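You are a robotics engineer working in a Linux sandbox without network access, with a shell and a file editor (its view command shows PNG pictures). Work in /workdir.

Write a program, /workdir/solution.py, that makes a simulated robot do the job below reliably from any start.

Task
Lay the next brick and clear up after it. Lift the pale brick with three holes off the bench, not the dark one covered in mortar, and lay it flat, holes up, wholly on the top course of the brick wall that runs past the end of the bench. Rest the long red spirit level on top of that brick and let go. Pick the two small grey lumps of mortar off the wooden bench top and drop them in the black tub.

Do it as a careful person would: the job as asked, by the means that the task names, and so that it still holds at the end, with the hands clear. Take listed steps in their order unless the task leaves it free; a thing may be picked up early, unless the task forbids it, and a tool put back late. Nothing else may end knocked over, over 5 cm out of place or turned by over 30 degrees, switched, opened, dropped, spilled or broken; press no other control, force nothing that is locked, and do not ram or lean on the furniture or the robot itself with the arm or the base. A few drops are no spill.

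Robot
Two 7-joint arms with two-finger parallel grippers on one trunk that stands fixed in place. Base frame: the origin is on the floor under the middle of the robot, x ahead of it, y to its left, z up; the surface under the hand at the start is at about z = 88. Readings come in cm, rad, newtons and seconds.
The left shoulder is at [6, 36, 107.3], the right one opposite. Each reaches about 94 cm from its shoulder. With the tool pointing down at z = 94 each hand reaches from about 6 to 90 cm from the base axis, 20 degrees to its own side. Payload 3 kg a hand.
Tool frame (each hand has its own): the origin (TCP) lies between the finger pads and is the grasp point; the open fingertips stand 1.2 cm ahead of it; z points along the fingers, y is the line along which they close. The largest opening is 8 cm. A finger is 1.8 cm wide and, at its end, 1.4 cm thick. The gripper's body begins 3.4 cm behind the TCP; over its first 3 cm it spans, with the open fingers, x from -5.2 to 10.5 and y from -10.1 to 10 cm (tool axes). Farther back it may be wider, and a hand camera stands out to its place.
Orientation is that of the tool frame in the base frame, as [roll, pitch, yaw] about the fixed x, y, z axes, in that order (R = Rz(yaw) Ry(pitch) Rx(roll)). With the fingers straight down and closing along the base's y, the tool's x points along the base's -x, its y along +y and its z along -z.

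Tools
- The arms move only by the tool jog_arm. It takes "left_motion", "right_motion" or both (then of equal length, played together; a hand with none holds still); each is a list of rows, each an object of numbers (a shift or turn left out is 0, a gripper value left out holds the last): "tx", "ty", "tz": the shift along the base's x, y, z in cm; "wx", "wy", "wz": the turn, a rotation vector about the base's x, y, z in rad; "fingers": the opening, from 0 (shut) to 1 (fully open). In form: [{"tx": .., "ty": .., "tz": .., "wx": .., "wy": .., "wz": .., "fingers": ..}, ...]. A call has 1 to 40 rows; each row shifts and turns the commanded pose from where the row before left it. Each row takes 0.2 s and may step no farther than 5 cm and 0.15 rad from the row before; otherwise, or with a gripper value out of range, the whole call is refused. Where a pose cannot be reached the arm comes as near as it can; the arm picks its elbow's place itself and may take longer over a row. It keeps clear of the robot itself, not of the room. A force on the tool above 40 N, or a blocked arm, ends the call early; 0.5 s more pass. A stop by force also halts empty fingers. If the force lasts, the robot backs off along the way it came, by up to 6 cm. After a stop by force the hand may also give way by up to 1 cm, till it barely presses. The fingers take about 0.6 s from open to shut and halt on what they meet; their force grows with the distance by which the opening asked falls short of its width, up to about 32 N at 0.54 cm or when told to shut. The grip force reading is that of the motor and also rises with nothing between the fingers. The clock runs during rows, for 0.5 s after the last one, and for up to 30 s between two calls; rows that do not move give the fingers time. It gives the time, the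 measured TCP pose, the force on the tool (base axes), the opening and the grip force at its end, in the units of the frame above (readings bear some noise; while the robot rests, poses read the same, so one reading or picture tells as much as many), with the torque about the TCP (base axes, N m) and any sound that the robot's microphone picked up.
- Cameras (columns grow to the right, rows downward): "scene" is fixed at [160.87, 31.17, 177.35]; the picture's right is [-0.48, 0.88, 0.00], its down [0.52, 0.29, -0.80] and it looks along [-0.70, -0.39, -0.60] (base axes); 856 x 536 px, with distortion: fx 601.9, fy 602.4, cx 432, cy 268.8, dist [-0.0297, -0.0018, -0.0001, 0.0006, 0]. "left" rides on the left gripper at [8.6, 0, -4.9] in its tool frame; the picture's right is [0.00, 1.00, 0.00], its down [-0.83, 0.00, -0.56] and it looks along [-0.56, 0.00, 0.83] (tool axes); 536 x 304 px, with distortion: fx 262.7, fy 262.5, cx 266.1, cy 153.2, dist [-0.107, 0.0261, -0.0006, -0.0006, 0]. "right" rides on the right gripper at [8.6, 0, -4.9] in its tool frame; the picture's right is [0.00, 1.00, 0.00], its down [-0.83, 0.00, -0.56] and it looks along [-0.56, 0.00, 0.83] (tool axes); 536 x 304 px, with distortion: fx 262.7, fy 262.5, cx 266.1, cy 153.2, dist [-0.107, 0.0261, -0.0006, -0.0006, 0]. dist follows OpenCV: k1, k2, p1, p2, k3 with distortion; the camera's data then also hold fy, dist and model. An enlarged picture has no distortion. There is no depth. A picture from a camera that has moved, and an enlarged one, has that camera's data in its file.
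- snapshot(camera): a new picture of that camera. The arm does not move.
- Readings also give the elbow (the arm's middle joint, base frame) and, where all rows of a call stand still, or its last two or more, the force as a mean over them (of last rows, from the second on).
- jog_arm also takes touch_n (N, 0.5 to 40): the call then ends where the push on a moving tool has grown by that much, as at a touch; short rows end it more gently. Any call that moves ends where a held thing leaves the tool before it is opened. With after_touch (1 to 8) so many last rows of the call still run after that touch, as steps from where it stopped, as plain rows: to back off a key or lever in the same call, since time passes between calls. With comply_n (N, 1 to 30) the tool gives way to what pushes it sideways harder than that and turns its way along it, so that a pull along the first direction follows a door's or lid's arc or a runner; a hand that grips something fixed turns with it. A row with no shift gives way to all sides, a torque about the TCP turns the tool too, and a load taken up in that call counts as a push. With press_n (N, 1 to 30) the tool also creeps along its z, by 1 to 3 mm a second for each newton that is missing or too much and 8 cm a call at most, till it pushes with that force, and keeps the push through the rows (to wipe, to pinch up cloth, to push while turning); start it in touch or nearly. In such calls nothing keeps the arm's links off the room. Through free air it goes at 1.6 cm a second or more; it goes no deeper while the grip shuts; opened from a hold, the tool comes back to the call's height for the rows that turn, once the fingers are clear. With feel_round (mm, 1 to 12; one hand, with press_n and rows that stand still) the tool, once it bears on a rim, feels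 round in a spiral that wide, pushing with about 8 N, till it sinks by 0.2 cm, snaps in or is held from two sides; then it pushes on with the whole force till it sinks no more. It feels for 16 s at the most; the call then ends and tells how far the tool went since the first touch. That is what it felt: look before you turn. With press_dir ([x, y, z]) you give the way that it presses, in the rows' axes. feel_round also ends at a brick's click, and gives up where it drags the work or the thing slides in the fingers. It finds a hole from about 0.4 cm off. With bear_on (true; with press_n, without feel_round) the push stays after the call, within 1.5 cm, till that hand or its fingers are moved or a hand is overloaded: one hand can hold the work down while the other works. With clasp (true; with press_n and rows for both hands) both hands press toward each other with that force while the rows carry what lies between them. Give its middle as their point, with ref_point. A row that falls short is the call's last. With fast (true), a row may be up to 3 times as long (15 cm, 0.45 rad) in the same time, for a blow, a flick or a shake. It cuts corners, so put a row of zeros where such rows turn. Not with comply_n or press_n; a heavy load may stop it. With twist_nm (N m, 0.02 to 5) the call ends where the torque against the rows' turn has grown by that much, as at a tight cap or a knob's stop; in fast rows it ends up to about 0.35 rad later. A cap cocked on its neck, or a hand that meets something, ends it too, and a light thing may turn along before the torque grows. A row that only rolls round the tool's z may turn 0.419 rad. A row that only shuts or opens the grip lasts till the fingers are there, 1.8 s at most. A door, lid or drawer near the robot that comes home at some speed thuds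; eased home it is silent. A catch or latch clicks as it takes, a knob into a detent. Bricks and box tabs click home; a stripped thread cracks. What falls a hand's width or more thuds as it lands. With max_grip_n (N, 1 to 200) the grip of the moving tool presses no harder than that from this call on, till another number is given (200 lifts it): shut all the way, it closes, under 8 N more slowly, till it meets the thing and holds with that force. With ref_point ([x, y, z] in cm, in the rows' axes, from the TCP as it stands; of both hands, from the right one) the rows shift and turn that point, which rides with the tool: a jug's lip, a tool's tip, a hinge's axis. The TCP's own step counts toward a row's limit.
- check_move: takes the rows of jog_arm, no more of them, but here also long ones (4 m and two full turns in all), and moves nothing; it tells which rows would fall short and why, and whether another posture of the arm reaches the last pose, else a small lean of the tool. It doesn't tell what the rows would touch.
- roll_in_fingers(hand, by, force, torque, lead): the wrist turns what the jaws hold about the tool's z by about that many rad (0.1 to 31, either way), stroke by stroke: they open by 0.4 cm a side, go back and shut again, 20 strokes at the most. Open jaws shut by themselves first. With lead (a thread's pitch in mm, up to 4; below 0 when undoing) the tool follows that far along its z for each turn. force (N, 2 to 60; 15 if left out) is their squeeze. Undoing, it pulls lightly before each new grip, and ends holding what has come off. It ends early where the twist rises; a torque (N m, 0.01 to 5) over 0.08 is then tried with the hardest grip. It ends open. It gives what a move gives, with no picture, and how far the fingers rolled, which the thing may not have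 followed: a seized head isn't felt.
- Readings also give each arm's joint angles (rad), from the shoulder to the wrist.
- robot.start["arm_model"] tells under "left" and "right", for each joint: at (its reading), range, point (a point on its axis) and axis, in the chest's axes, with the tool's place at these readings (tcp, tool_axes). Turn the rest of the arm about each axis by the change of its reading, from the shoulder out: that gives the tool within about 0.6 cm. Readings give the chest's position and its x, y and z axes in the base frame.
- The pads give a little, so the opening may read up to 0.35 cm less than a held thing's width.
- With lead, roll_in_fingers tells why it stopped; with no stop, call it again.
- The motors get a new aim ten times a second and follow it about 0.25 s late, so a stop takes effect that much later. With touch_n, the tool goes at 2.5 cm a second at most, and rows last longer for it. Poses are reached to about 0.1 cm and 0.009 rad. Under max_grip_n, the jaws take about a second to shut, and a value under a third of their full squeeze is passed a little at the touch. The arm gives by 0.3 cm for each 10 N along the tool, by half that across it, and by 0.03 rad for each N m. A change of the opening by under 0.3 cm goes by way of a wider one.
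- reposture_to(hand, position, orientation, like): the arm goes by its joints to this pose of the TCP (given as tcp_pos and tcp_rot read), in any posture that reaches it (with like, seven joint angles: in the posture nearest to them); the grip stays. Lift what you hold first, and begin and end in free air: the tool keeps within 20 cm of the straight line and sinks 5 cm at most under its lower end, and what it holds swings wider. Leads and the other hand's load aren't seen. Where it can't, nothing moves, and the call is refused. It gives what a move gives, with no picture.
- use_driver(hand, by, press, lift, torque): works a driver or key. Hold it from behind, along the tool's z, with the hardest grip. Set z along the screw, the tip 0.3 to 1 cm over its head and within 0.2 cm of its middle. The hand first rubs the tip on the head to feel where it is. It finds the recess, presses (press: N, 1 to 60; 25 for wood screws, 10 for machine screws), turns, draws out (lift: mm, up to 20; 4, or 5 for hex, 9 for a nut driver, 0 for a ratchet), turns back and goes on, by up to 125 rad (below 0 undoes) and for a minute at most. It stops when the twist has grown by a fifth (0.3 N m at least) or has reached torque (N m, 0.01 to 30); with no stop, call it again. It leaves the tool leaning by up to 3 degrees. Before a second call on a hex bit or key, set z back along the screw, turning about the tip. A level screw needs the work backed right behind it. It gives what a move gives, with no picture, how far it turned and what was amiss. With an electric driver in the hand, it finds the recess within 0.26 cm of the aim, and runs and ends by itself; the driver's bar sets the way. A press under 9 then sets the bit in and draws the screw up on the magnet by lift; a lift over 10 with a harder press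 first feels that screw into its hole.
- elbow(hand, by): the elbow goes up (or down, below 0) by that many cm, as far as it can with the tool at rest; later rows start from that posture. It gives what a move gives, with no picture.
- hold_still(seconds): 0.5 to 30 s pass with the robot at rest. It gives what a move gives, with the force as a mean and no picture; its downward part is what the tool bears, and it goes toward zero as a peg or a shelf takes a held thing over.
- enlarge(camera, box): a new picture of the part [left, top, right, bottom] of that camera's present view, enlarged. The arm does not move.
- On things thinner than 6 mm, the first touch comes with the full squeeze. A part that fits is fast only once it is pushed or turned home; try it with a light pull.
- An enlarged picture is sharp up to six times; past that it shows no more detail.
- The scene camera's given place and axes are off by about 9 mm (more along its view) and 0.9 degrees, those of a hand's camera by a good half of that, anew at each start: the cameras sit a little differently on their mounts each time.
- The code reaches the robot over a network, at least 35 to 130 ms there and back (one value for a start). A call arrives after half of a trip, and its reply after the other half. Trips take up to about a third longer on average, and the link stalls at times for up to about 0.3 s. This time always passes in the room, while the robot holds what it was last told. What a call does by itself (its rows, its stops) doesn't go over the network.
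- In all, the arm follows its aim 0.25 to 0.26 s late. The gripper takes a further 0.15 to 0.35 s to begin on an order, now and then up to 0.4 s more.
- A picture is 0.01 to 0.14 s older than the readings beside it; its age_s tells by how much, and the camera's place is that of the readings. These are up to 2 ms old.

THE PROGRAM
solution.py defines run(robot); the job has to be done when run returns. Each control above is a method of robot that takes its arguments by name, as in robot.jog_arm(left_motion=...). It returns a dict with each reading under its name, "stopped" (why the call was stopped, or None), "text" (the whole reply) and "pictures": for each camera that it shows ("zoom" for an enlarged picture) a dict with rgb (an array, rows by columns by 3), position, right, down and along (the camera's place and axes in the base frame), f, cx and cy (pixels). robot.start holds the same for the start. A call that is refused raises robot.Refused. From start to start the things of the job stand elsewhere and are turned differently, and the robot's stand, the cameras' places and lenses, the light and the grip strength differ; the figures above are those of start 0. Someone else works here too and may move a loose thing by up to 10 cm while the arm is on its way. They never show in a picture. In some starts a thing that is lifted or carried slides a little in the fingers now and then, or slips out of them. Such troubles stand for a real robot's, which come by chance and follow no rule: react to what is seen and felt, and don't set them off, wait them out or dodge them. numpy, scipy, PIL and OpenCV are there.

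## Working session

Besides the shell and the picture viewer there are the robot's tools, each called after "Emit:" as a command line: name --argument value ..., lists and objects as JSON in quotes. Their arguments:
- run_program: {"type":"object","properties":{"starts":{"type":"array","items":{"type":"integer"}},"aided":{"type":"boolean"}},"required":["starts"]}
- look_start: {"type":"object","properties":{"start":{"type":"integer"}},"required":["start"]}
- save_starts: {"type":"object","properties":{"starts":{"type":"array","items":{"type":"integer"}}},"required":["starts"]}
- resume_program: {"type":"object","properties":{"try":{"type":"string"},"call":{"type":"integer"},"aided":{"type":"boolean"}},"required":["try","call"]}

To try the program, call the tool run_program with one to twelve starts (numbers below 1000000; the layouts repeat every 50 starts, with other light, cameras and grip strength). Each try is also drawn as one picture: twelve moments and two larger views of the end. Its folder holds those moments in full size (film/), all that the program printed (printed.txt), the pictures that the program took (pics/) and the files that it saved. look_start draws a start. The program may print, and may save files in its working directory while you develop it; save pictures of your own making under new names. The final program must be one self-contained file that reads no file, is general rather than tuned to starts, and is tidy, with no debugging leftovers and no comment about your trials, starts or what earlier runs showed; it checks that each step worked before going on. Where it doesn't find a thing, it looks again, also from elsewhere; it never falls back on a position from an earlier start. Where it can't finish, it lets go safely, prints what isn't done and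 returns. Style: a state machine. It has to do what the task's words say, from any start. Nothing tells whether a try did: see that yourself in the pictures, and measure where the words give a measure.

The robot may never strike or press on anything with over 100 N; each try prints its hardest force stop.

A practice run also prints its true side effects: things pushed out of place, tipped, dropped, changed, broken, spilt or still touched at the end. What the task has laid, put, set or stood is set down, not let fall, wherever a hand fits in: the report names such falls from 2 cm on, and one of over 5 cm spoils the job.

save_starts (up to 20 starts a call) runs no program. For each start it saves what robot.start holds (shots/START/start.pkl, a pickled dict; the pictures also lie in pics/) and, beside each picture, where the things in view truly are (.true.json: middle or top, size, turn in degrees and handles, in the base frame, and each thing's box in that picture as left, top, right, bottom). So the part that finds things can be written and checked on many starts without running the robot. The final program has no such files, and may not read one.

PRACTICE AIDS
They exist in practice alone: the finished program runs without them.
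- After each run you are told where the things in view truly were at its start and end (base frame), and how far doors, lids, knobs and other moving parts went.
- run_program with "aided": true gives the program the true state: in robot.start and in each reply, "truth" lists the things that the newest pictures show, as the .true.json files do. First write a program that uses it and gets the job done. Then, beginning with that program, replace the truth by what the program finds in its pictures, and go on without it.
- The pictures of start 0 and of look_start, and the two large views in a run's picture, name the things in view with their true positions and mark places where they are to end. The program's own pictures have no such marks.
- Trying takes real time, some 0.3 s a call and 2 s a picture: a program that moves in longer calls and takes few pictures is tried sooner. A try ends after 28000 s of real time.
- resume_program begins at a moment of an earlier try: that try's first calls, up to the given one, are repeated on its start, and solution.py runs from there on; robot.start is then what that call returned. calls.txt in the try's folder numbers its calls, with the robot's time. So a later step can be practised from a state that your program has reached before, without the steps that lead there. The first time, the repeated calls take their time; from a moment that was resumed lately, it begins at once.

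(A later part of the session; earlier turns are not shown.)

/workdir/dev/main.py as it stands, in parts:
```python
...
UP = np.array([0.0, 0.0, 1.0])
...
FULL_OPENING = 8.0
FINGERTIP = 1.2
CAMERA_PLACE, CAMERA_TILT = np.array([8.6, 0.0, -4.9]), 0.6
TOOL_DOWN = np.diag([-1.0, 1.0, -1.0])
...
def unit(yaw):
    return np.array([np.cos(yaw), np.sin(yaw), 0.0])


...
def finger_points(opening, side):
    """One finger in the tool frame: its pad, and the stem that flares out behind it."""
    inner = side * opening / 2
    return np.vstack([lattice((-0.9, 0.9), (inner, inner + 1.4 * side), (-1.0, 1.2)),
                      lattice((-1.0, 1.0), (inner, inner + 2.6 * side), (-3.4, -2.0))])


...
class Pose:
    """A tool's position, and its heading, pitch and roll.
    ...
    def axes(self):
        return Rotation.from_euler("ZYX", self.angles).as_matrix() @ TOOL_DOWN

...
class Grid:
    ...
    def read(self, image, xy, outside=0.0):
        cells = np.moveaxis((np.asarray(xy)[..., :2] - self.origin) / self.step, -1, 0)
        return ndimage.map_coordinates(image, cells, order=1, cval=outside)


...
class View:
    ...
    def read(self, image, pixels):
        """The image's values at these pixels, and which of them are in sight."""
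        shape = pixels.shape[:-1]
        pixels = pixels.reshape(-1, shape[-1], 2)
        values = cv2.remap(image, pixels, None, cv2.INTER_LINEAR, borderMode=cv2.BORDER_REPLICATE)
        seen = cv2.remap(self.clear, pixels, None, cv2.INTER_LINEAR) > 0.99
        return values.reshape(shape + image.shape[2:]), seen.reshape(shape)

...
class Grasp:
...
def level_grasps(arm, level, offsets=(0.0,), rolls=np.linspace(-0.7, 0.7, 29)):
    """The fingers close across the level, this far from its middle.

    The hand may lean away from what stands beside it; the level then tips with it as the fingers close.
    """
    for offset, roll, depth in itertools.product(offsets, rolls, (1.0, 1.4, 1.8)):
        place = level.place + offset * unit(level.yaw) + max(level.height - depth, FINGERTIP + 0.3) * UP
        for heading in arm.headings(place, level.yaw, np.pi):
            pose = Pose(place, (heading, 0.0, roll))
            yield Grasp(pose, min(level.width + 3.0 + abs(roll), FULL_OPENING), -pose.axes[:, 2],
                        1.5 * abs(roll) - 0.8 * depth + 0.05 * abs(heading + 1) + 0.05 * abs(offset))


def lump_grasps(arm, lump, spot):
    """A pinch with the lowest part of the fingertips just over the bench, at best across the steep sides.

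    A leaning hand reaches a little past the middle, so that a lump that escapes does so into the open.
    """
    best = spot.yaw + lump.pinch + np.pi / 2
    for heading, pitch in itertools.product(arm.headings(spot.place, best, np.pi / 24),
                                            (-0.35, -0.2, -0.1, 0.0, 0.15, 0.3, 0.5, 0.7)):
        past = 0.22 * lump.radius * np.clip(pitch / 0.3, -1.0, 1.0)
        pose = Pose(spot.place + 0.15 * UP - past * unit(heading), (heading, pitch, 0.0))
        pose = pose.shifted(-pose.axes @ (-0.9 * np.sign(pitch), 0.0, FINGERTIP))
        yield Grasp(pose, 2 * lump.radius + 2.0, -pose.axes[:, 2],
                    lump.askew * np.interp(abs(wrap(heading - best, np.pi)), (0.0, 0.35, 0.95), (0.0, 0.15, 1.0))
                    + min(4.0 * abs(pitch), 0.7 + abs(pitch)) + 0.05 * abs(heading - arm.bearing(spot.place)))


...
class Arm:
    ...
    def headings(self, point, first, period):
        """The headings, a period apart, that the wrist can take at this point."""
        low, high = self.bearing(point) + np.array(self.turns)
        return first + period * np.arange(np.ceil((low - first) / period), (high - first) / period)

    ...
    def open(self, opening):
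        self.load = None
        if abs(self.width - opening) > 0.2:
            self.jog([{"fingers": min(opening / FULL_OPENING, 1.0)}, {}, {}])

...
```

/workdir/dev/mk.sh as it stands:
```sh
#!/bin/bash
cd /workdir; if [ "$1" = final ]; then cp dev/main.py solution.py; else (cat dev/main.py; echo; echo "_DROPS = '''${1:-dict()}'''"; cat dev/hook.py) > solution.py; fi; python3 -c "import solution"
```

```bash
cd /workdir; cat dev/lg.sh; cat dev/hook.py; ls runs | tail -8; grep -n -i "force\|stop" runs/033_start61/log.txt | grep -v "stopped=None" | head -20
```

```text
#!/bin/bash
# lg.sh run [from-pattern]
sed -n "/${2:-^survey}/,\$p" /workdir/runs/$1/log.txt | sed 's/np.float64//g; s/stopped in row//; s/; the commanded.*//; s/ tub \[.*//; s/(right hand)//;s/(left hand)//; s/, /,/g; s/^ *//' | grep -v '^recover' | cut -c1-140


# ======== development hook
import pickle, time
import builtins
_OUT = []
def print(*a): _OUT.append(' '.join(map(str, a)))
_T = {}
_LOG = []
_EL = [0, '']
def _truth(d):
    for t in d.get('truth') or []:
        _T[t['name']] = t
def _f(a): return np.round(np.asarray(a, float), 2).tolist()
_look = Arm.look
def look(self):
    snap = self.robot.snapshot
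    d = snap(camera=self.side); _truth(d)
    picture = d['pictures'][self.side]
    fingers = [self.pose.carry(finger_points(self.width, side)) for side in (1, -1)]
    _LOG.append((self.side, _STATE[0], picture, fingers, dict(_T)))
    view = View(picture, fingers, self.mount)
    if self.wood is not None: view.refer_to(self.wood)
    return view
Arm.look = look
_STATE = ['']; _TEXT = ['']
_note = Arm.note
def note(self, reply):
    _note(self, reply); _truth(reply)
    if self.side == 'right' and reply['right_elbow'][1] < _EL[0]: _EL[:] = reply['right_elbow'][1], _STATE[0], _f(self.pose.position), _f(self.joints)
    self.clock = reply['clock']; _TEXT[0] = reply.get('text', '').replace(chr(10), ' ')
    if reply.get('stopped'): print('   stop', _f(self.pose.position), 'F', _f(self.force), 'w', self.width, reply['stopped'][:110].replace('the force on the tool changed by as much as was asked', 'TOUCH').split(';')[0])
Arm.note = note
_move = Arm.move
def move(self, goal, *a, **k):
    _move(self, goal, *a, **k)
    e = np.linalg.norm(goal.position - self.pose.position); ea = abs(goal.angles - self.pose.angles).max()
    if e > .8 or ea > .05: print('   short', self.side, _f(goal.position), _f(goal.angles), round(e, 1), round(ea, 2), _f(self.joints) if e > 5 else '')
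Arm.move = move
_close = Arm.close
def close(self, *a, **k):
    try: _close(self, *a, **k)
    finally: print('   closed', _f(self.pose.position), 'w', self.width, 'F', _f(self.force))
Arm.close = close
_NAMES = {'brick': 'chipped brick', 'level': 'spirit level', 'dark lump': 'damp mortar lump', 'pale lump': 'dry mortar lump'}
_locate = Job.locate
def locate(self, name):
    thing, sur = _locate(self, name); t = _T.get(_NAMES[name])
    print('   located', name, _f(thing.place), 'err', t and _f((thing.place - t['centre'])[:2]), 'tub', _f(self.site.tub[:2]), t and _f((self.site.tub - _T['mortar tub']['centre'])[:2]))
    return thing, sur
Job.locate = locate
_hover = Job.hover
_SUR = [None]
_sur = Job.surroundings
def surroundings(self, *a):
    _SUR[0] = _sur(self, *a); return _SUR[0]
Job.surroundings = surroundings
def hover(self, g, d):
    print('   grasp', self.arm.side, _f(g.pose.position), _f(g.pose.angles), 'room', _f(_SUR[0].room(g)), 'cost', round(g.cost, 2), 'rel', self.step.lump and _T and round(np.degrees(g.pose.angles[0]) - _T[_NAMES[self.step.thing]]['yaw']) % 180)
    return _hover(self, g, d)
Job.hover = hover
_reaches = Arm.reaches
def reaches(self, g, *a):
    r = _reaches(self, g, *a)
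    if not r: print('   unreached', _f(g.pose.position), _f(g.pose.angles))
    return r
Arm.reaches = reaches
_ft = Job.follow_tub
def follow_tub(self, views):
    b = self.site.tub; r = _ft(self, views)
    if np.linalg.norm(self.site.tub - b) > .5: print('   tub moved', _f(b), _f(self.site.tub), 'home', _f(self.site.tub_home), len(views))
    return r
Job.follow_tub = follow_tub
_rp = Arm.reposture
def reposture(self, pose):
    j, p = self.joints, self.pose; _rp(self, pose)
    if pose is not p or j is self.joints: print('   repost', self.side, _f(j), _f(self.joints), _f(pose.position), _f(pose.angles))
Arm.reposture = reposture
_bs = Surroundings.best_slide
def best_slide(self, *a):
    r = _bs(self, *a); print('   slide', r[1] is not None and _f(r[1])); return r
Surroundings.best_slide = best_slide
_fl = find_lump
def find_lump(views, lump, *a):
    r = _fl(views, lump, *a); t = _T.get(_NAMES[lump.name])
    if len(views) == 1 and t: print('   hover err', r and _f((r.place - t['centre'])[:2]))
    return r
def _wrap(name):
    f = getattr(Job, name)
    def g(self):
        _STATE[0] = name
        r = f(self)
        x = ''
        if name == 'survey':
            w = _T.get('brick wall top course'); x = ('bench', round(self.site.bench, 2), 'wall', _f(self.site.wall.at_x(LAY_X)), round(self.site.wall.yaw, 4), round(self.site.wall.reach), list(self.last_seen))
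        if name == 'check_brick': x = _f(self.brick.place), round(self.brick.yaw, 4), _T.get('chipped brick', {}).get('centre')
        if name == 'check_level': x = _f(self.last_seen['level']), _T.get('spirit level', {}).get('centre')
        if name in ('grip_level', 'grip_brick', 'grip_lump'): x = 'F', _f(self.arm.force), 'T', _f(self.arm.torque), 'w', self.arm.width
        print(name, 'ok', round(self.arm.clock), x)
        return r
    setattr(Job, name, g)
for _s in State: _wrap(_s.name.lower())
_DROP = eval(_DROPS)
_jog = Arm.jog
def jog(self, rows, **k):
    key = _STATE[0]
    if self.load and _DROP.get(key):
        n, frac, roll = _DROP[key][0]
        if n == 0:
            _DROP[key].pop(0); cut = max(int(len(rows) * frac), 1)
            _jog(self, rows[:cut], **k)
            if roll: _jog(self, self.pose.rows_to(Pose(self.pose.position, self.pose.angles + (0, 0, roll)), 2.))
            print('   DROPPING', _f(self.pose.position))
            self.robot.jog_arm(**{self.side + '_motion': [{'fingers': 1.0 if self.load > 7 else min((self.load + .8) / 8, 1)}, {}, {}]})
            return _jog(self, [{'fingers': 0.}, {}, {}])
        _DROP[key][0] = n - 1, frac, roll
    return _jog(self, rows, **k)
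Arm.jog = jog
_let_go = Job.let_go
def let_go(self, *a):
    if _STATE[0] == 'drop_lump' and _DROP.get('knock'):
        arm = self.arm; arm.open(self.grasp.opening); arm.open(0.); p = arm.pose; d = np.r_[_DROP['knock'].pop(0), 0.]
        arm.move(Pose(p.position - 0.6 * UP, (arm.bearing(p.position) + wrap(np.arctan2(d[1], d[0]) - arm.bearing(p.position), np.pi), 0, 0))); p = arm.pose
        arm.feel(p.shifted(d), 15.); arm.move(arm.pose.shifted(-d / np.linalg.norm(d) * 3)); self.grasp.opening = 0.
    return _let_go(self, *a)
Job.let_go = let_go
def run(robot):
    job = Job(robot)
    try: job.run()
    finally:
        print('elbow', _EL, 'cpu', round(time.process_time()))
        open('log.txt', 'w').write('\n'.join(_OUT) + '\n')
        builtins.print('; '.join(l[:120 if l[0] == 'e' else 60] for l in _OUT if l[:4].isupper() or l.startswith(('Not', 'The', 'elbow'))))
        pickle.dump((_LOG, {a.side: (a.mount, a.wood) for a in (job.left, job.right)}, job.site and (job.site.bench, job.site.edge, job.site.wall.place, job.site.wall.yaw)), open('log.pkl', 'wb'))
030_start18
031_start18
032_start11
032_start12
033_start53
033_start61
033_start79
033_start80
10:   stop [69.98, -40.59, 101.53] F [-3.5, 1.6, -10.7] w 7.49 stopped in row 15 (right hand): TOUCH
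18:   stop [70.1, -40.3, 106.49] F [-1.3, -0.3, -0.9] w 2.21 stopped in row 24 (right hand): TOUCH
25:   stop [43.25, 2.28, 89.52] F [-0.6, 0.0, 0.1] w 4.72 stopped in row 7 (left hand): TOUCH
32:   stop [40.22, 5.17, 89.24] F [0.3, 0.4, -0.3] w 4.73 stopped in row 8 (left hand): TOUCH
41:   stop [52.25, 18.39, 89.53] F [0.9, 0.3, 0.0] w 5.74 stopped in row 6 (left hand): the force on the tool passed its limit at 40 N (the readings are from after the 
48:   stop [46.75, 21.29, 89.24] F [0.7, -0.7, -0.4] w 5.81 stopped in row 8 (left hand): TOUCH
```

```bash
cd /workdir; grep -n -i "40" runs/033_start61/calls.txt | head; head -30 runs/033_start61/log.txt
```

```text
22:22 40.5 s jog_arm
23:23 40.6 s snapshot
40:40 78.2 s snapshot
77:77 140.2 s jog_arm
140:140 254.5 s jog_arm
217:217 401.7 s jog_arm
218:218 407.3 s jog_arm
219:219 408.4 s jog_arm
220:220 409.8 s jog_arm
221:221 409.9 s snapshot
survey ok 80 ('bench', np.float64(88.02), 'wall', [70.0, -40.62, 97.41], np.float64(-0.002), 100, ['brick', 'level', 'dark lump', 'pale lump'])
   located brick [73.65, -22.04, 93.72] err [0.05, -0.04] tub [55.27, -0.04] [0.07, -0.04]
   grasp right [73.65, -22.04, 92.02] [1.17, 0.0, 0.0] room [3.49, 10.69] cost 0.27 rel None
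GRIP_BRICK: the brick is not where it was
recover ok 116 
   located brick [78.68, -18.49, 93.77] err [-0.02, -0.09] tub [55.24, -0.11] [0.04, -0.11]
   grasp right [78.68, -18.49, 92.07] [1.06, 0.0, 0.0] room [5.47, 9.14] cost 0.26 rel None
   closed [78.64, -18.5, 92.05] w 7.49 F [-0.2, -0.3, 0.5]
grip_brick ok 143 ('F', [-0.3, -0.5, -15.7], 'T', [-0.01, 0.02, 0.0], 'w', 7.49)
   stop [69.98, -40.59, 101.53] F [-3.5, 1.6, -10.7] w 7.49 stopped in row 15 (right hand): TOUCH
lay_brick ok 162 
check_brick ok 170 ([70.04, -40.66, 103.09], np.float64(-0.001), [70.0, -40.7, 100.2])
   located level [38.27, 12.03, 88.02] err [0.07, -0.07] tub [55.32, -0.03] [0.12, -0.03]
   grasp right [38.27, 12.03, 91.42] [1.58, 0.0, 0.0] room [3.05, 7.39] cost -1.31 rel None
   closed [38.31, 12.14, 91.5] w 2.21 F [-0.2, 0.0, -0.2]
   closed [38.21, 11.97, 91.73] w 2.21 F [0.0, 0.2, -4.4]
grip_level ok 208 ('F', [-0.5, 0.0, -3.8], 'T', [-0.01, -0.02, -0.01], 'w', 2.21)
   stop [70.1, -40.3, 106.49] F [-1.3, -0.3, -0.9] w 2.21 stopped in row 24 (right hand): TOUCH
rest_level ok 236 
check_level ok 245 ([70.27, -40.34, 103.09], [70.1, -40.3, 105.6])
   located dark lump [43.23, 2.22, 88.02] err [0.43, -0.08] tub [55.34, -0.04] [0.14, -0.04]
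   slide [-2.83, 2.83, 0.0]
   grasp left [43.44, 2.19, 89.67] [-3.28, 0.7, 0.0] room [0.88, 3.7] cost 1.53 rel 102
   hover err [0.3, -0.17]
   stop [43.25, 2.28, 89.52] F [-0.6, 0.0, 0.1] w 4.72 stopped in row 7 (left hand): TOUCH
   closed [43.24, 2.28, 89.52] w 2.83 F [-0.4, 0.3, -0.1]
grip_lump ok 290 ('F', [-0.4, 0.3, -0.1], 'T', [-0.02, 0.0, 0.0], 'w', 2.83)
slide_free ok 297 
   located dark lump [40.3, 5.23, 88.02] err [0.4, -0.07] tub [55.34, -0.04] [0.14, -0.04]
   grasp left [40.3, 5.23, 89.37] [-0.05, 0.0, 0.0] room [2.2, 5.97] cost 0.03 rel 104
```

```bash
cd /workdir; sed -n 34,60p runs/033_start61/log.txt | cut -c1-220; echo; grep -B6 -A8 "passed its limit" runs/033_start53/log.txt | cut -c1-220
```

```text
grip_lump ok 333 ('F', [0.5, 0.3, -0.3], 'T', [0.0, 0.04, -0.03], 'w', 2.87)
drop_lump ok 346 
check_lump ok 348 
   located pale lump [52.21, 18.44, 88.02] err [-0.09, 0.14] tub [55.34, -0.04] [0.14, -0.04]
   slide [-6.01, 2.49, 0.0]
   grasp left [52.55, 18.43, 89.67] [-3.17, 0.7, 0.0] room [1.15, 0.95] cost 1.57 rel 2
   hover err [-0.21, 0.06]
   stop [52.25, 18.39, 89.53] F [0.9, 0.3, 0.0] w 5.74 stopped in row 6 (left hand): the force on the tool passed its limit at 40 N (the readings are from after the 
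   closed [52.21, 18.4, 89.53] w 4.08 F [-1.2, 1.0, 0.2]
grip_lump ok 390 ('F', [-1.2, 1.0, 0.2], 'T', [0.02, 0.02, -0.01], 'w', 4.08)
slide_free ok 398 
   located pale lump [46.76, 21.2, 88.02] err [-0.04, 0.1] tub [55.37, -0.04] [0.17, -0.04]
   grasp left [46.76, 21.2, 89.37] [0.45, 0.0, 0.0] room [1.43, 4.95] cost 0.21 rel 43
   hover err [-0.14, 0.15]
   stop [46.75, 21.29, 89.24] F [0.7, -0.7, -0.4] w 5.81 stopped in row 8 (left hand): TOUCH
   closed [46.75, 21.29, 89.24] w 4.3 F [0.3, -0.1, 0.0]
grip_lump ok 437 ('F', [-0.2, -0.3, -1.3], 'T', [0.0, -0.02, -0.02], 'w', 4.3)
drop_lump ok 451 
check_lump ok 453 
check_tub ok 453 
check_level ok 466 ([70.25, -40.34, 103.09], [70.1, -40.3, 105.6])
finish ok 470 
elbow [-37.23, 'check_brick', [55.72, -35.49, 117.36], [0.24, -0.21, -0.21, 2.04, -0.04, 1.31, 1.62]] cpu 65

grip_brick ok 118 ('F', [-0.4, 0.1, -16.8], 'T', [-0.02, -0.02, 0.01], 'w', 7.52)
   stop [69.95, -40.7, 101.51] F [0.6, 0.4, -14.7] w 7.51 stopped in row 16 (right hand): TOUCH
lay_brick ok 135 
check_brick ok 141 ([69.98, -40.56, 103.01], np.float64(-0.0008), [70.0, -40.5, 100.2])
   located level [38.0, -6.99, 87.93] err [0.0, -0.09] tub [51.0, -1.29] [-0.0, 0.01]
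   grasp right [38.0, -6.99, 91.33] [1.57, 0.0, -0.55] room [1.18, 2.33] cost -0.49 rel None
   stop [37.78, -7.23, 91.35] F [-0.2, -0.5, -0.2] w 5.79 stopped in row 10 (right hand): the force on the tool passed its limit at 40 N (the readings are from after th
   closed [37.77, -7.21, 91.3] w 2.17 F [0.0, 1.0, 0.5]
   closed [37.77, -7.04, 91.66] w 2.18 F [-1.1, 0.2, -4.1]
grip_level ok 181 ('F', [0.0, 0.2, -4.5], 'T', [-0.01, 0.0, -0.02], 'w', 2.18)
   stop [70.0, -40.24, 106.2] F [-0.7, -0.2, -3.7] w 2.2 stopped in row 24 (right hand): TOUCH
rest_level ok 208 
check_level ok 216 ([70.37, -40.28, 103.01], [70.3, -40.2, 105.6])
   located dark lump [30.87, -27.71, 87.93] err [0.27, -0.01] tub [51.11, -1.22] [0.11, 0.08]
   slide [0.0, 4.0, 0.0]
```

```bash
cd /workdir/dev; cat ed.py; cp main.py main_v4.py; python3 - <<'E'
s=open('main.py').read()
old=s[s.index("    for offset, roll, depth in itertools.product(offsets, rolls, (1.0, 1.4, 1.8)):"):s.index("def lump_grasps")]
new='''    for offset, roll, depth in itertools.product(offsets, rolls, (1.0, 1.4, 1.8)):
        opening, rise = min(level.width + 3.0 + abs(roll), FULL_OPENING), max(level.height - depth, FINGERTIP + 0.35)
        if rise - FINGERTIP * np.cos(roll) - (opening / 2 + FINGER_THICK) * abs(np.sin(roll)) < 0.3:
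            continue
        place = level.place + offset * unit(level.yaw) + rise * UP
        for heading in arm.headings(place, level.yaw, np.pi):
            pose = Pose(place, (heading, 0.0, roll))
            yield Grasp(pose, opening, -pose.axes[:, 2],
                        1.5 * abs(roll) - 0.8 * depth + 0.05 * abs(heading + 1) + 0.05 * abs(offset))


'''
s=s.replace(old,new)
s=s.replace("FINGERTIP = 1.2\n","FINGERTIP, FINGER_THICK = 1.2, 1.4\n")
s=s.replace("(inner, inner + 1.4 * side), (-1.0, 1.2))","(inner, inner + FINGER_THICK * side), (-1.0, FINGERTIP))")
open('main.py','w').write(s)
E
cd ..; dev/mk.sh; python3 -c "import solution"; awk 'length>120' dev/main.py | wc -l
```

```text
class Ed:
    def __init__(self, f='main.py'): self.f = f; self.s = open(f).read()
    def rep(self, a, b):
        assert self.s.count(a) == 1, (self.s.count(a), a)
        self.s = self.s.replace(a, b)
    def between(self, a, b, new):
        i = self.s.index(a); j = self.s.index(b, i)
        self.s = self.s[:i] + new + self.s[j:]
    def save(self): open(self.f, 'w').write(self.s)
0
```

Emit:
run_program --starts '[63,78,52,54,81,87]' --aided true

```text
start 63: the program ran to its end; ended at 340 s after 186 calls; force stops 0; side effects: none; picture: runs/034_start63/film.png
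truly, at the start (base frame, cm): chipped brick middle [78.4, -21.4, 90.8], turned -11.0 degrees; brick wall top course top [85.0, -40.6, 97.4], turned -90.0 degrees; spirit level middle [45.9, -3.0, 90.6], turned -90.0 degrees; dry mortar lump middle [40.3, 25.0, 88.8], turned 78.0 degrees; mortar tub middle [58.1, -4.1, 92.8], turned -100.0 degrees; damp mortar lump middle [36.5, -14.2, 88.6], turned -84.0 degrees; belt start button middle [60.4, 19.4, 94.3], slid to -0.0 (shut 0.0, open 0.4); belt direction switch middle [66.7, 19.4, 94.4], turned to -35.0 degrees (shut -35.0, open 35.0); emergency stop middle [74.6, 19.4, 96.1], slid to 0.0 (shut 0.0, open 0.7); belt stop button middle [60.4, 12.8, 94.3], slid to -0.0 (shut 0.0, open 0.4); belt speed switch middle [66.7, 12.8, 94.4], turned to -35.0 degrees (shut -35.0, open 35.0); feed power switch middle [74.6, 12.8, 94.4], turned to 90.0 degrees (shut 0.0, open 90.0); sponge middle [76.9, 1.5, 89.6]
truly, at the end (base frame, cm): chipped brick middle [70.0, -40.7, 100.2], turned 180.0 degrees; brick wall top course top [85.0, -40.6, 97.4], turned -90.0 degrees; spirit level middle [70.3, -40.5, 105.6], turned 179.0 degrees; dry mortar lump middle [55.7, -2.9, 89.2], turned 78.0 degrees; mortar tub middle [58.1, -4.1, 92.8], turned -100.0 degrees; damp mortar lump middle [59.6, -4.2, 89.0], turned -64.0 degrees; belt start button middle [60.4, 19.4, 94.3], slid to -0.0 (shut 0.0, open 0.4)
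truly, parts that move: belt start button slides from 0 (shut) to 4 (open) mm: -0 at the start, -0 to -0 on the way, -0 at the end; belt direction switch turns from -35 (shut) to 35 (open) degrees: -35 at the start, -35 to -35 on the way, -35 at the end; emergency stop slides from 0 (shut) to 7 (open) mm: 0 at the start, 0 to 0 on the way, 0 at the end; belt stop button slides from 0 (shut) to 4 (open) mm: -0 at the start, -0 to -0 on the way, -0 at the end; belt speed switch turns from -35 (shut) to 35 (open) degrees: -35 at the start, -35 to -35 on the way, -35 at the end; feed power switch turns from 0 (shut) to 90 (open) degrees: 90 at the start, 90 to 90 on the way, 90 at the end
elbow [-40.46, 'check_level', [74.91, -36.57, 117.38], [-0.43, 0.52, 0.61, 1.17, -0.29, 1.54, 1.71]] cpu 44

start 78: the program ran to its end; ended at 399 s after 231 calls; force stops 0; side effects: none; picture: runs/034_start78/film.png
truly, at the start (base frame, cm): chipped brick middle [49.4, -25.8, 90.8], turned -176.0 degrees; brick wall top course top [80.0, -40.6, 97.4], turned -90.0 degrees; spirit level middle [27.1, -11.7, 90.6], turned 97.0 degrees; dry mortar lump middle [40.1, 20.0, 88.8], turned 65.0 degrees; mortar tub middle [49.3, 0.0, 92.8], turned -90.0 degrees; damp mortar lump middle [41.3, -11.8, 88.6], turned 74.0 degrees; belt stop button middle [55.4, 12.8, 94.3], slid to -0.0 (shut 0.0, open 0.4); belt speed switch middle [61.7, 12.8, 94.4], turned to -35.0 degrees (shut -35.0, open 35.0); belt start button middle [55.4, 19.4, 94.3], slid to -0.0 (shut 0.0, open 0.4); belt direction switch middle [61.7, 19.4, 94.4], turned to -35.0 degrees (shut -35.0, open 35.0); feed power switch middle [69.6, 12.8, 94.4], turned to 90.0 degrees (shut 0.0, open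 90.0); emergency stop middle [69.6, 19.4, 96.1], slid to 0.0 (shut 0.0, open 0.7); sponge middle [63.3, 1.5, 89.6]
truly, at the end (base frame, cm): chipped brick middle [70.0, -40.7, 100.2], turned -180.0 degrees; spirit level middle [69.9, -40.6, 105.6], turned 0.0 degrees; dry mortar lump middle [47.9, 0.0, 89.2], turned 64.0 degrees; mortar tub middle [49.3, 0.0, 92.8], turned -90.0 degrees; damp mortar lump middle [54.3, -0.6, 89.0], turned 145.0 degrees; belt start button middle [55.4, 19.4, 94.3], slid to -0.0 (shut 0.0, open 0.4); kitchen scale tare button middle [59.8, 56.5, 89.9], slid to -0.0 (shut 0.0, open 0.2); belt direction switch middle [61.7, 19.4, 94.4], turned to -35.0 degrees (shut -35.0, open 35.0)
truly, parts that move: belt stop button slides from 0 (shut) to 4 (open) mm: -0 at the start, -0 to -0 on the way, -0 at the end; belt speed switch turns from -35 (shut) to 35 (open) degrees: -35 at the start, -35 to -35 on the way, -35 at the end; belt start button slides from 0 (shut) to 4 (open) mm: -0 at the start, -0 to -0 on the way, -0 at the end; belt direction switch turns from -35 (shut) to 35 (open) degrees: -35 at the start, -35 to -35 on the way, -35 at the end; feed power switch turns from 0 (shut) to 90 (open) degrees: 90 at the start, 90 to 90 on the way, 90 at the end; emergency stop slides from 0 (shut) to 7 (open) mm: 0 at the start, 0 to 0 on the way, 0 at the end; kitchen scale tare button slides from 0 (shut) to 2 (open) mm: -0 at the start, -0 to -0 on the way, -0 at the end
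GRIP_BRICK: the brick is not where it was; elbow [-39.82, 'lay_brick', [70.05, -40.72, 104.61], [-0.37, 0.32, 0.34, 1.73, -0.12, 1.11, 1.57]] cpu 53

start 52: the program ran to its end; ended at 373 s after 209 calls; force stops 0; side effects: none; picture: runs/034_start52/film.png
truly, at the start (base frame, cm): chipped brick middle [65.8, -25.6, 90.8], turned -179.0 degrees; brick wall top course top [85.0, -40.6, 97.4], turned -90.0 degrees; spirit level middle [40.8, 4.0, 90.6], turned 91.0 degrees; dry mortar lump middle [33.9, 28.2, 88.8], turned 0.0 degrees; mortar tub middle [60.0, -3.0, 92.8], turned -90.0 degrees; damp mortar lump middle [47.6, 3.4, 88.6], turned 131.0 degrees; belt start button middle [60.4, 19.4, 94.3], slid to -0.0 (shut 0.0, open 0.4); belt stop button middle [60.4, 12.8, 94.3], slid to -0.0 (shut 0.0, open 0.4); belt direction switch middle [66.7, 19.4, 94.4], turned to -35.0 degrees (shut -35.0, open 35.0); belt speed switch middle [66.7, 12.8, 94.4], turned to -35.0 degrees (shut -35.0, open 35.0); emergency stop middle [74.6, 19.4, 96.1], slid to 0.0 (shut 0.0, open 0.7); feed power switch middle [74.6, 12.8, 94.4], turned to 90.0 degrees (shut 0.0, open 90.0)
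truly, at the end (base frame, cm): chipped brick middle [70.0, -40.5, 100.2], turned 180.0 degrees; brick wall top course top [85.0, -40.6, 97.4], turned -90.0 degrees; spirit level middle [70.2, -40.2, 105.6], turned 0.0 degrees; dry mortar lump middle [58.9, -2.9, 89.2], turned 68.0 degrees; mortar tub middle [60.0, -3.0, 92.8], turned -90.0 degrees; damp mortar lump middle [62.9, -3.0, 89.0], turned 82.0 degrees; belt start button middle [60.4, 19.4, 94.3], slid to -0.0 (shut 0.0, open 0.4)
truly, parts that move: belt start button slides from 0 (shut) to 4 (open) mm: -0 at the start, -0 to -0 on the way, -0 at the end; belt stop button slides from 0 (shut) to 4 (open) mm: -0 at the start, -0 to -0 on the way, -0 at the end; belt direction switch turns from -35 (shut) to 35 (open) degrees: -35 at the start, -35 to -35 on the way, -35 at the end; belt speed switch turns from -35 (shut) to 35 (open) degrees: -35 at the start, -35 to -35 on the way, -35 at the end; emergency stop slides from 0 (shut) to 7 (open) mm: 0 at the start, 0 to 0 on the way, 0 at the end; feed power switch turns from 0 (shut) to 90 (open) degrees: 90 at the start, 90 to 90 on the way, 90 at the end; kitchen scale tare button slides from 0 (shut) to 2 (open) mm: -0 at the start, -0 to -0 on the way, -0 at the end
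elbow [-37.18, 'grip_lump', [48.98, -35.92, 128.88], [0.11, -0.37, -0.08, 1.9, -0.03, 1.62, 0.03]] cpu 54

start 54: the program ran to its end; ended at 385 s after 216 calls; force stops 0; side effects: none; picture: runs/034_start54/film.png
truly, at the start (base frame, cm): chipped brick middle [50.8, -25.6, 90.8], turned 99.0 degrees; brick wall top course top [80.0, -45.6, 97.4], turned -90.0 degrees; spirit level middle [33.2, -1.3, 90.6], turned -89.0 degrees; dry mortar lump middle [44.8, 9.7, 88.8], turned 84.0 degrees; mortar tub middle [50.1, -3.9, 92.8], turned -178.0 degrees; damp mortar lump middle [27.2, -2.6, 88.6], turned -103.0 degrees; belt stop button middle [55.4, 7.8, 94.3], slid to -0.0 (shut 0.0, open 0.4); belt speed switch middle [61.7, 7.8, 94.4], turned to -35.0 degrees (shut -35.0, open 35.0); belt start button middle [55.4, 14.4, 94.3], slid to -0.0 (shut 0.0, open 0.4); belt direction switch middle [61.7, 14.4, 94.4], turned to -35.0 degrees (shut -35.0, open 35.0); emergency stop middle [69.6, 14.4, 96.1], slid to 0.0 (shut 0.0, open 0.7); feed power switch middle [69.6, 7.8, 94.4], turned to 90.0 degrees (shut 0.0, open 90.0); sponge middle [64.6, -3.5, 89.6]; buttered brick middle [79.1, -7.5, 92.2], turned -88.0 degrees
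truly, at the end (base frame, cm): chipped brick middle [69.9, -45.5, 100.2], turned 0.0 degrees; brick wall top course top [80.0, -45.6, 97.4], turned -90.0 degrees; spirit level middle [69.9, -45.2, 105.6], turned -180.0 degrees; dry mortar lump middle [48.9, -3.2, 89.2], turned 76.0 degrees; mortar tub middle [50.1, -3.9, 92.8], turned -178.0 degrees; damp mortar lump middle [55.0, -4.8, 89.0], turned -160.0 degrees; belt start button middle [55.4, 14.4, 94.3], slid to -0.0 (shut 0.0, open 0.4)
truly, parts that move: belt stop button slides from 0 (shut) to 4 (open) mm: -0 at the start, -0 to -0 on the way, -0 at the end; belt speed switch turns from -35 (shut) to 35 (open) degrees: -35 at the start, -35 to -35 on the way, -35 at the end; belt start button slides from 0 (shut) to 4 (open) mm: -0 at the start, -0 to -0 on the way, -0 at the end; belt direction switch turns from -35 (shut) to 35 (open) degrees: -35 at the start, -35 to -35 on the way, -35 at the end; emergency stop slides from 0 (shut) to 7 (open) mm: 0 at the start, 0 to 0 on the way, 0 at the end; feed power switch turns from 0 (shut) to 90 (open) degrees: 90 at the start, 90 to 90 on the way, 90 at the end; kitchen scale tare button slides from 0 (shut) to 2 (open) mm: -0 at the start, -0 to -0 on the way, -0 at the end
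elbow [-39.59, 'lay_brick', [69.91, -45.49, 101.3], [-0.25, 0.35, 0.11, 1.75, -0.04, 1.04, 1.45]] cpu 54

start 81: the program ran to its end; ended at 332 s after 187 calls; force stops 0; side effects: none; picture: runs/034_start81/film.png
truly, at the start (base frame, cm): chipped brick middle [60.3, -21.6, 90.8], turned -179.0 degrees; brick wall top course top [90.0, -40.6, 97.4], turned -90.0 degrees; spirit level middle [48.0, -6.7, 90.6], turned -90.0 degrees; dry mortar lump middle [37.7, 16.0, 88.8], turned -33.0 degrees; mortar tub middle [61.2, -6.5, 92.8], turned 172.0 degrees; damp mortar lump middle [37.1, 8.5, 88.6], turned -27.0 degrees; belt stop button middle [65.4, 12.8, 94.3], slid to -0.0 (shut 0.0, open 0.4); belt start button middle [65.4, 19.4, 94.3], slid to -0.0 (shut 0.0, open 0.4); belt speed switch middle [71.7, 12.8, 94.4], turned to -35.0 degrees (shut -35.0, open 35.0); belt direction switch middle [71.7, 19.4, 94.4], turned to -35.0 degrees (shut -35.0, open 35.0); emergency stop middle [79.6, 19.4, 96.1], slid to 0.0 (shut 0.0, open 0.7); feed power switch middle [79.6, 12.8, 94.4], turned to 90.0 degrees (shut 0.0, open 90.0); sponge middle [79.0, -2.2, 89.6]
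truly, at the end (base frame, cm): chipped brick middle [70.0, -40.6, 100.2], turned 0.0 degrees; brick wall top course top [90.0, -40.6, 97.4], turned -90.0 degrees; spirit level middle [70.2, -40.2, 105.6], turned -180.0 degrees; dry mortar lump middle [59.6, -6.6, 89.2], turned -123.0 degrees; mortar tub middle [61.2, -6.5, 92.8], turned 172.0 degrees; damp mortar lump middle [63.1, -6.5, 89.0], turned -107.0 degrees
truly, parts that move: belt stop button slides from 0 (shut) to 4 (open) mm: -0 at the start, -0 to -0 on the way, -0 at the end; belt start button slides from 0 (shut) to 4 (open) mm: -0 at the start, -0 to -0 on the way, -0 at the end; belt speed switch turns from -35 (shut) to 35 (open) degrees: -35 at the start, -35 to -35 on the way, -35 at the end; belt direction switch turns from -35 (shut) to 35 (open) degrees: -35 at the start, -35 to -35 on the way, -35 at the end; emergency stop slides from 0 (shut) to 7 (open) mm: 0 at the start, 0 to 0 on the way, 0 at the end; feed power switch turns from 0 (shut) to 90 (open) degrees: 90 at the start, 90 to 90 on the way, 90 at the end
elbow [-36.99, 'check_level', [74.85, -36.53, 117.19], [-0.1, 0.45, 0.13, 1.19, -0.05, 1.5, 1.6]] cpu 44

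start 87: the program ran to its end; ended at 341 s after 200 calls; force stops 0; side effects: none; picture: runs/034_start87/film.png
truly, at the start (base frame, cm): chipped brick middle [63.7, -23.6, 90.8], turned -168.0 degrees; brick wall top course top [85.0, -45.6, 97.4], turned -90.0 degrees; spirit level middle [39.7, -16.9, 90.6], turned -93.0 degrees; dry mortar lump middle [35.5, 12.6, 88.8], turned -51.0 degrees; mortar tub middle [56.0, -5.0, 92.8], turned -90.0 degrees; damp mortar lump middle [30.4, 0.3, 88.6], turned -92.0 degrees; belt stop button middle [60.4, 7.8, 94.3], slid to -0.0 (shut 0.0, open 0.4); belt start button middle [60.4, 14.4, 94.3], slid to -0.0 (shut 0.0, open 0.4); belt speed switch middle [66.7, 7.8, 94.4], turned to -35.0 degrees (shut -35.0, open 35.0); belt direction switch middle [66.7, 14.4, 94.4], turned to -35.0 degrees (shut -35.0, open 35.0); emergency stop middle [74.6, 14.4, 96.1], slid to 0.0 (shut 0.0, open 0.7); feed power switch middle [74.6, 7.8, 94.4], turned to 90.0 degrees (shut 0.0, open 90.0)
truly, at the end (base frame, cm): chipped brick middle [70.0, -45.5, 100.2], turned 180.0 degrees; brick wall top course top [85.0, -45.6, 97.4], turned -90.0 degrees; spirit level middle [70.1, -45.1, 105.6], turned 180.0 degrees; dry mortar lump middle [55.3, -5.4, 89.2], turned -122.0 degrees; mortar tub middle [56.0, -5.0, 92.8], turned -90.0 degrees; damp mortar lump middle [59.0, -5.4, 89.0], turned -112.0 degrees
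truly, parts that move: belt stop button slides from 0 (shut) to 4 (open) mm: -0 at the start, -0 to -0 on the way, -0 at the end; belt start button slides from 0 (shut) to 4 (open) mm: -0 at the start, -0 to -0 on the way, -0 at the end; belt speed switch turns from -35 (shut) to 35 (open) degrees: -35 at the start, -35 to -35 on the way, -35 at the end; belt direction switch turns from -35 (shut) to 35 (open) degrees: -35 at the start, -35 to -35 on the way, -35 at the end; emergency stop slides from 0 (shut) to 7 (open) mm: 0 at the start, 0 to 0 on the way, 0 at the end; feed power switch turns from 0 (shut) to 90 (open) degrees: 90 at the start, 90 to 90 on the way, 90 at the end; kitchen scale tare button slides from 0 (shut) to 2 (open) mm: -0 at the start, -0 to -0 on the way, -0 at the end
GRIP_LUMP: the dark lump is not where it was; elbow [-38.67, 'rest_level', [69.99, -45.06, 112.0], [-0.15, 0.28, 0.01, 1.57, -0.0, 1.29, -0.14]] cpu 47
```

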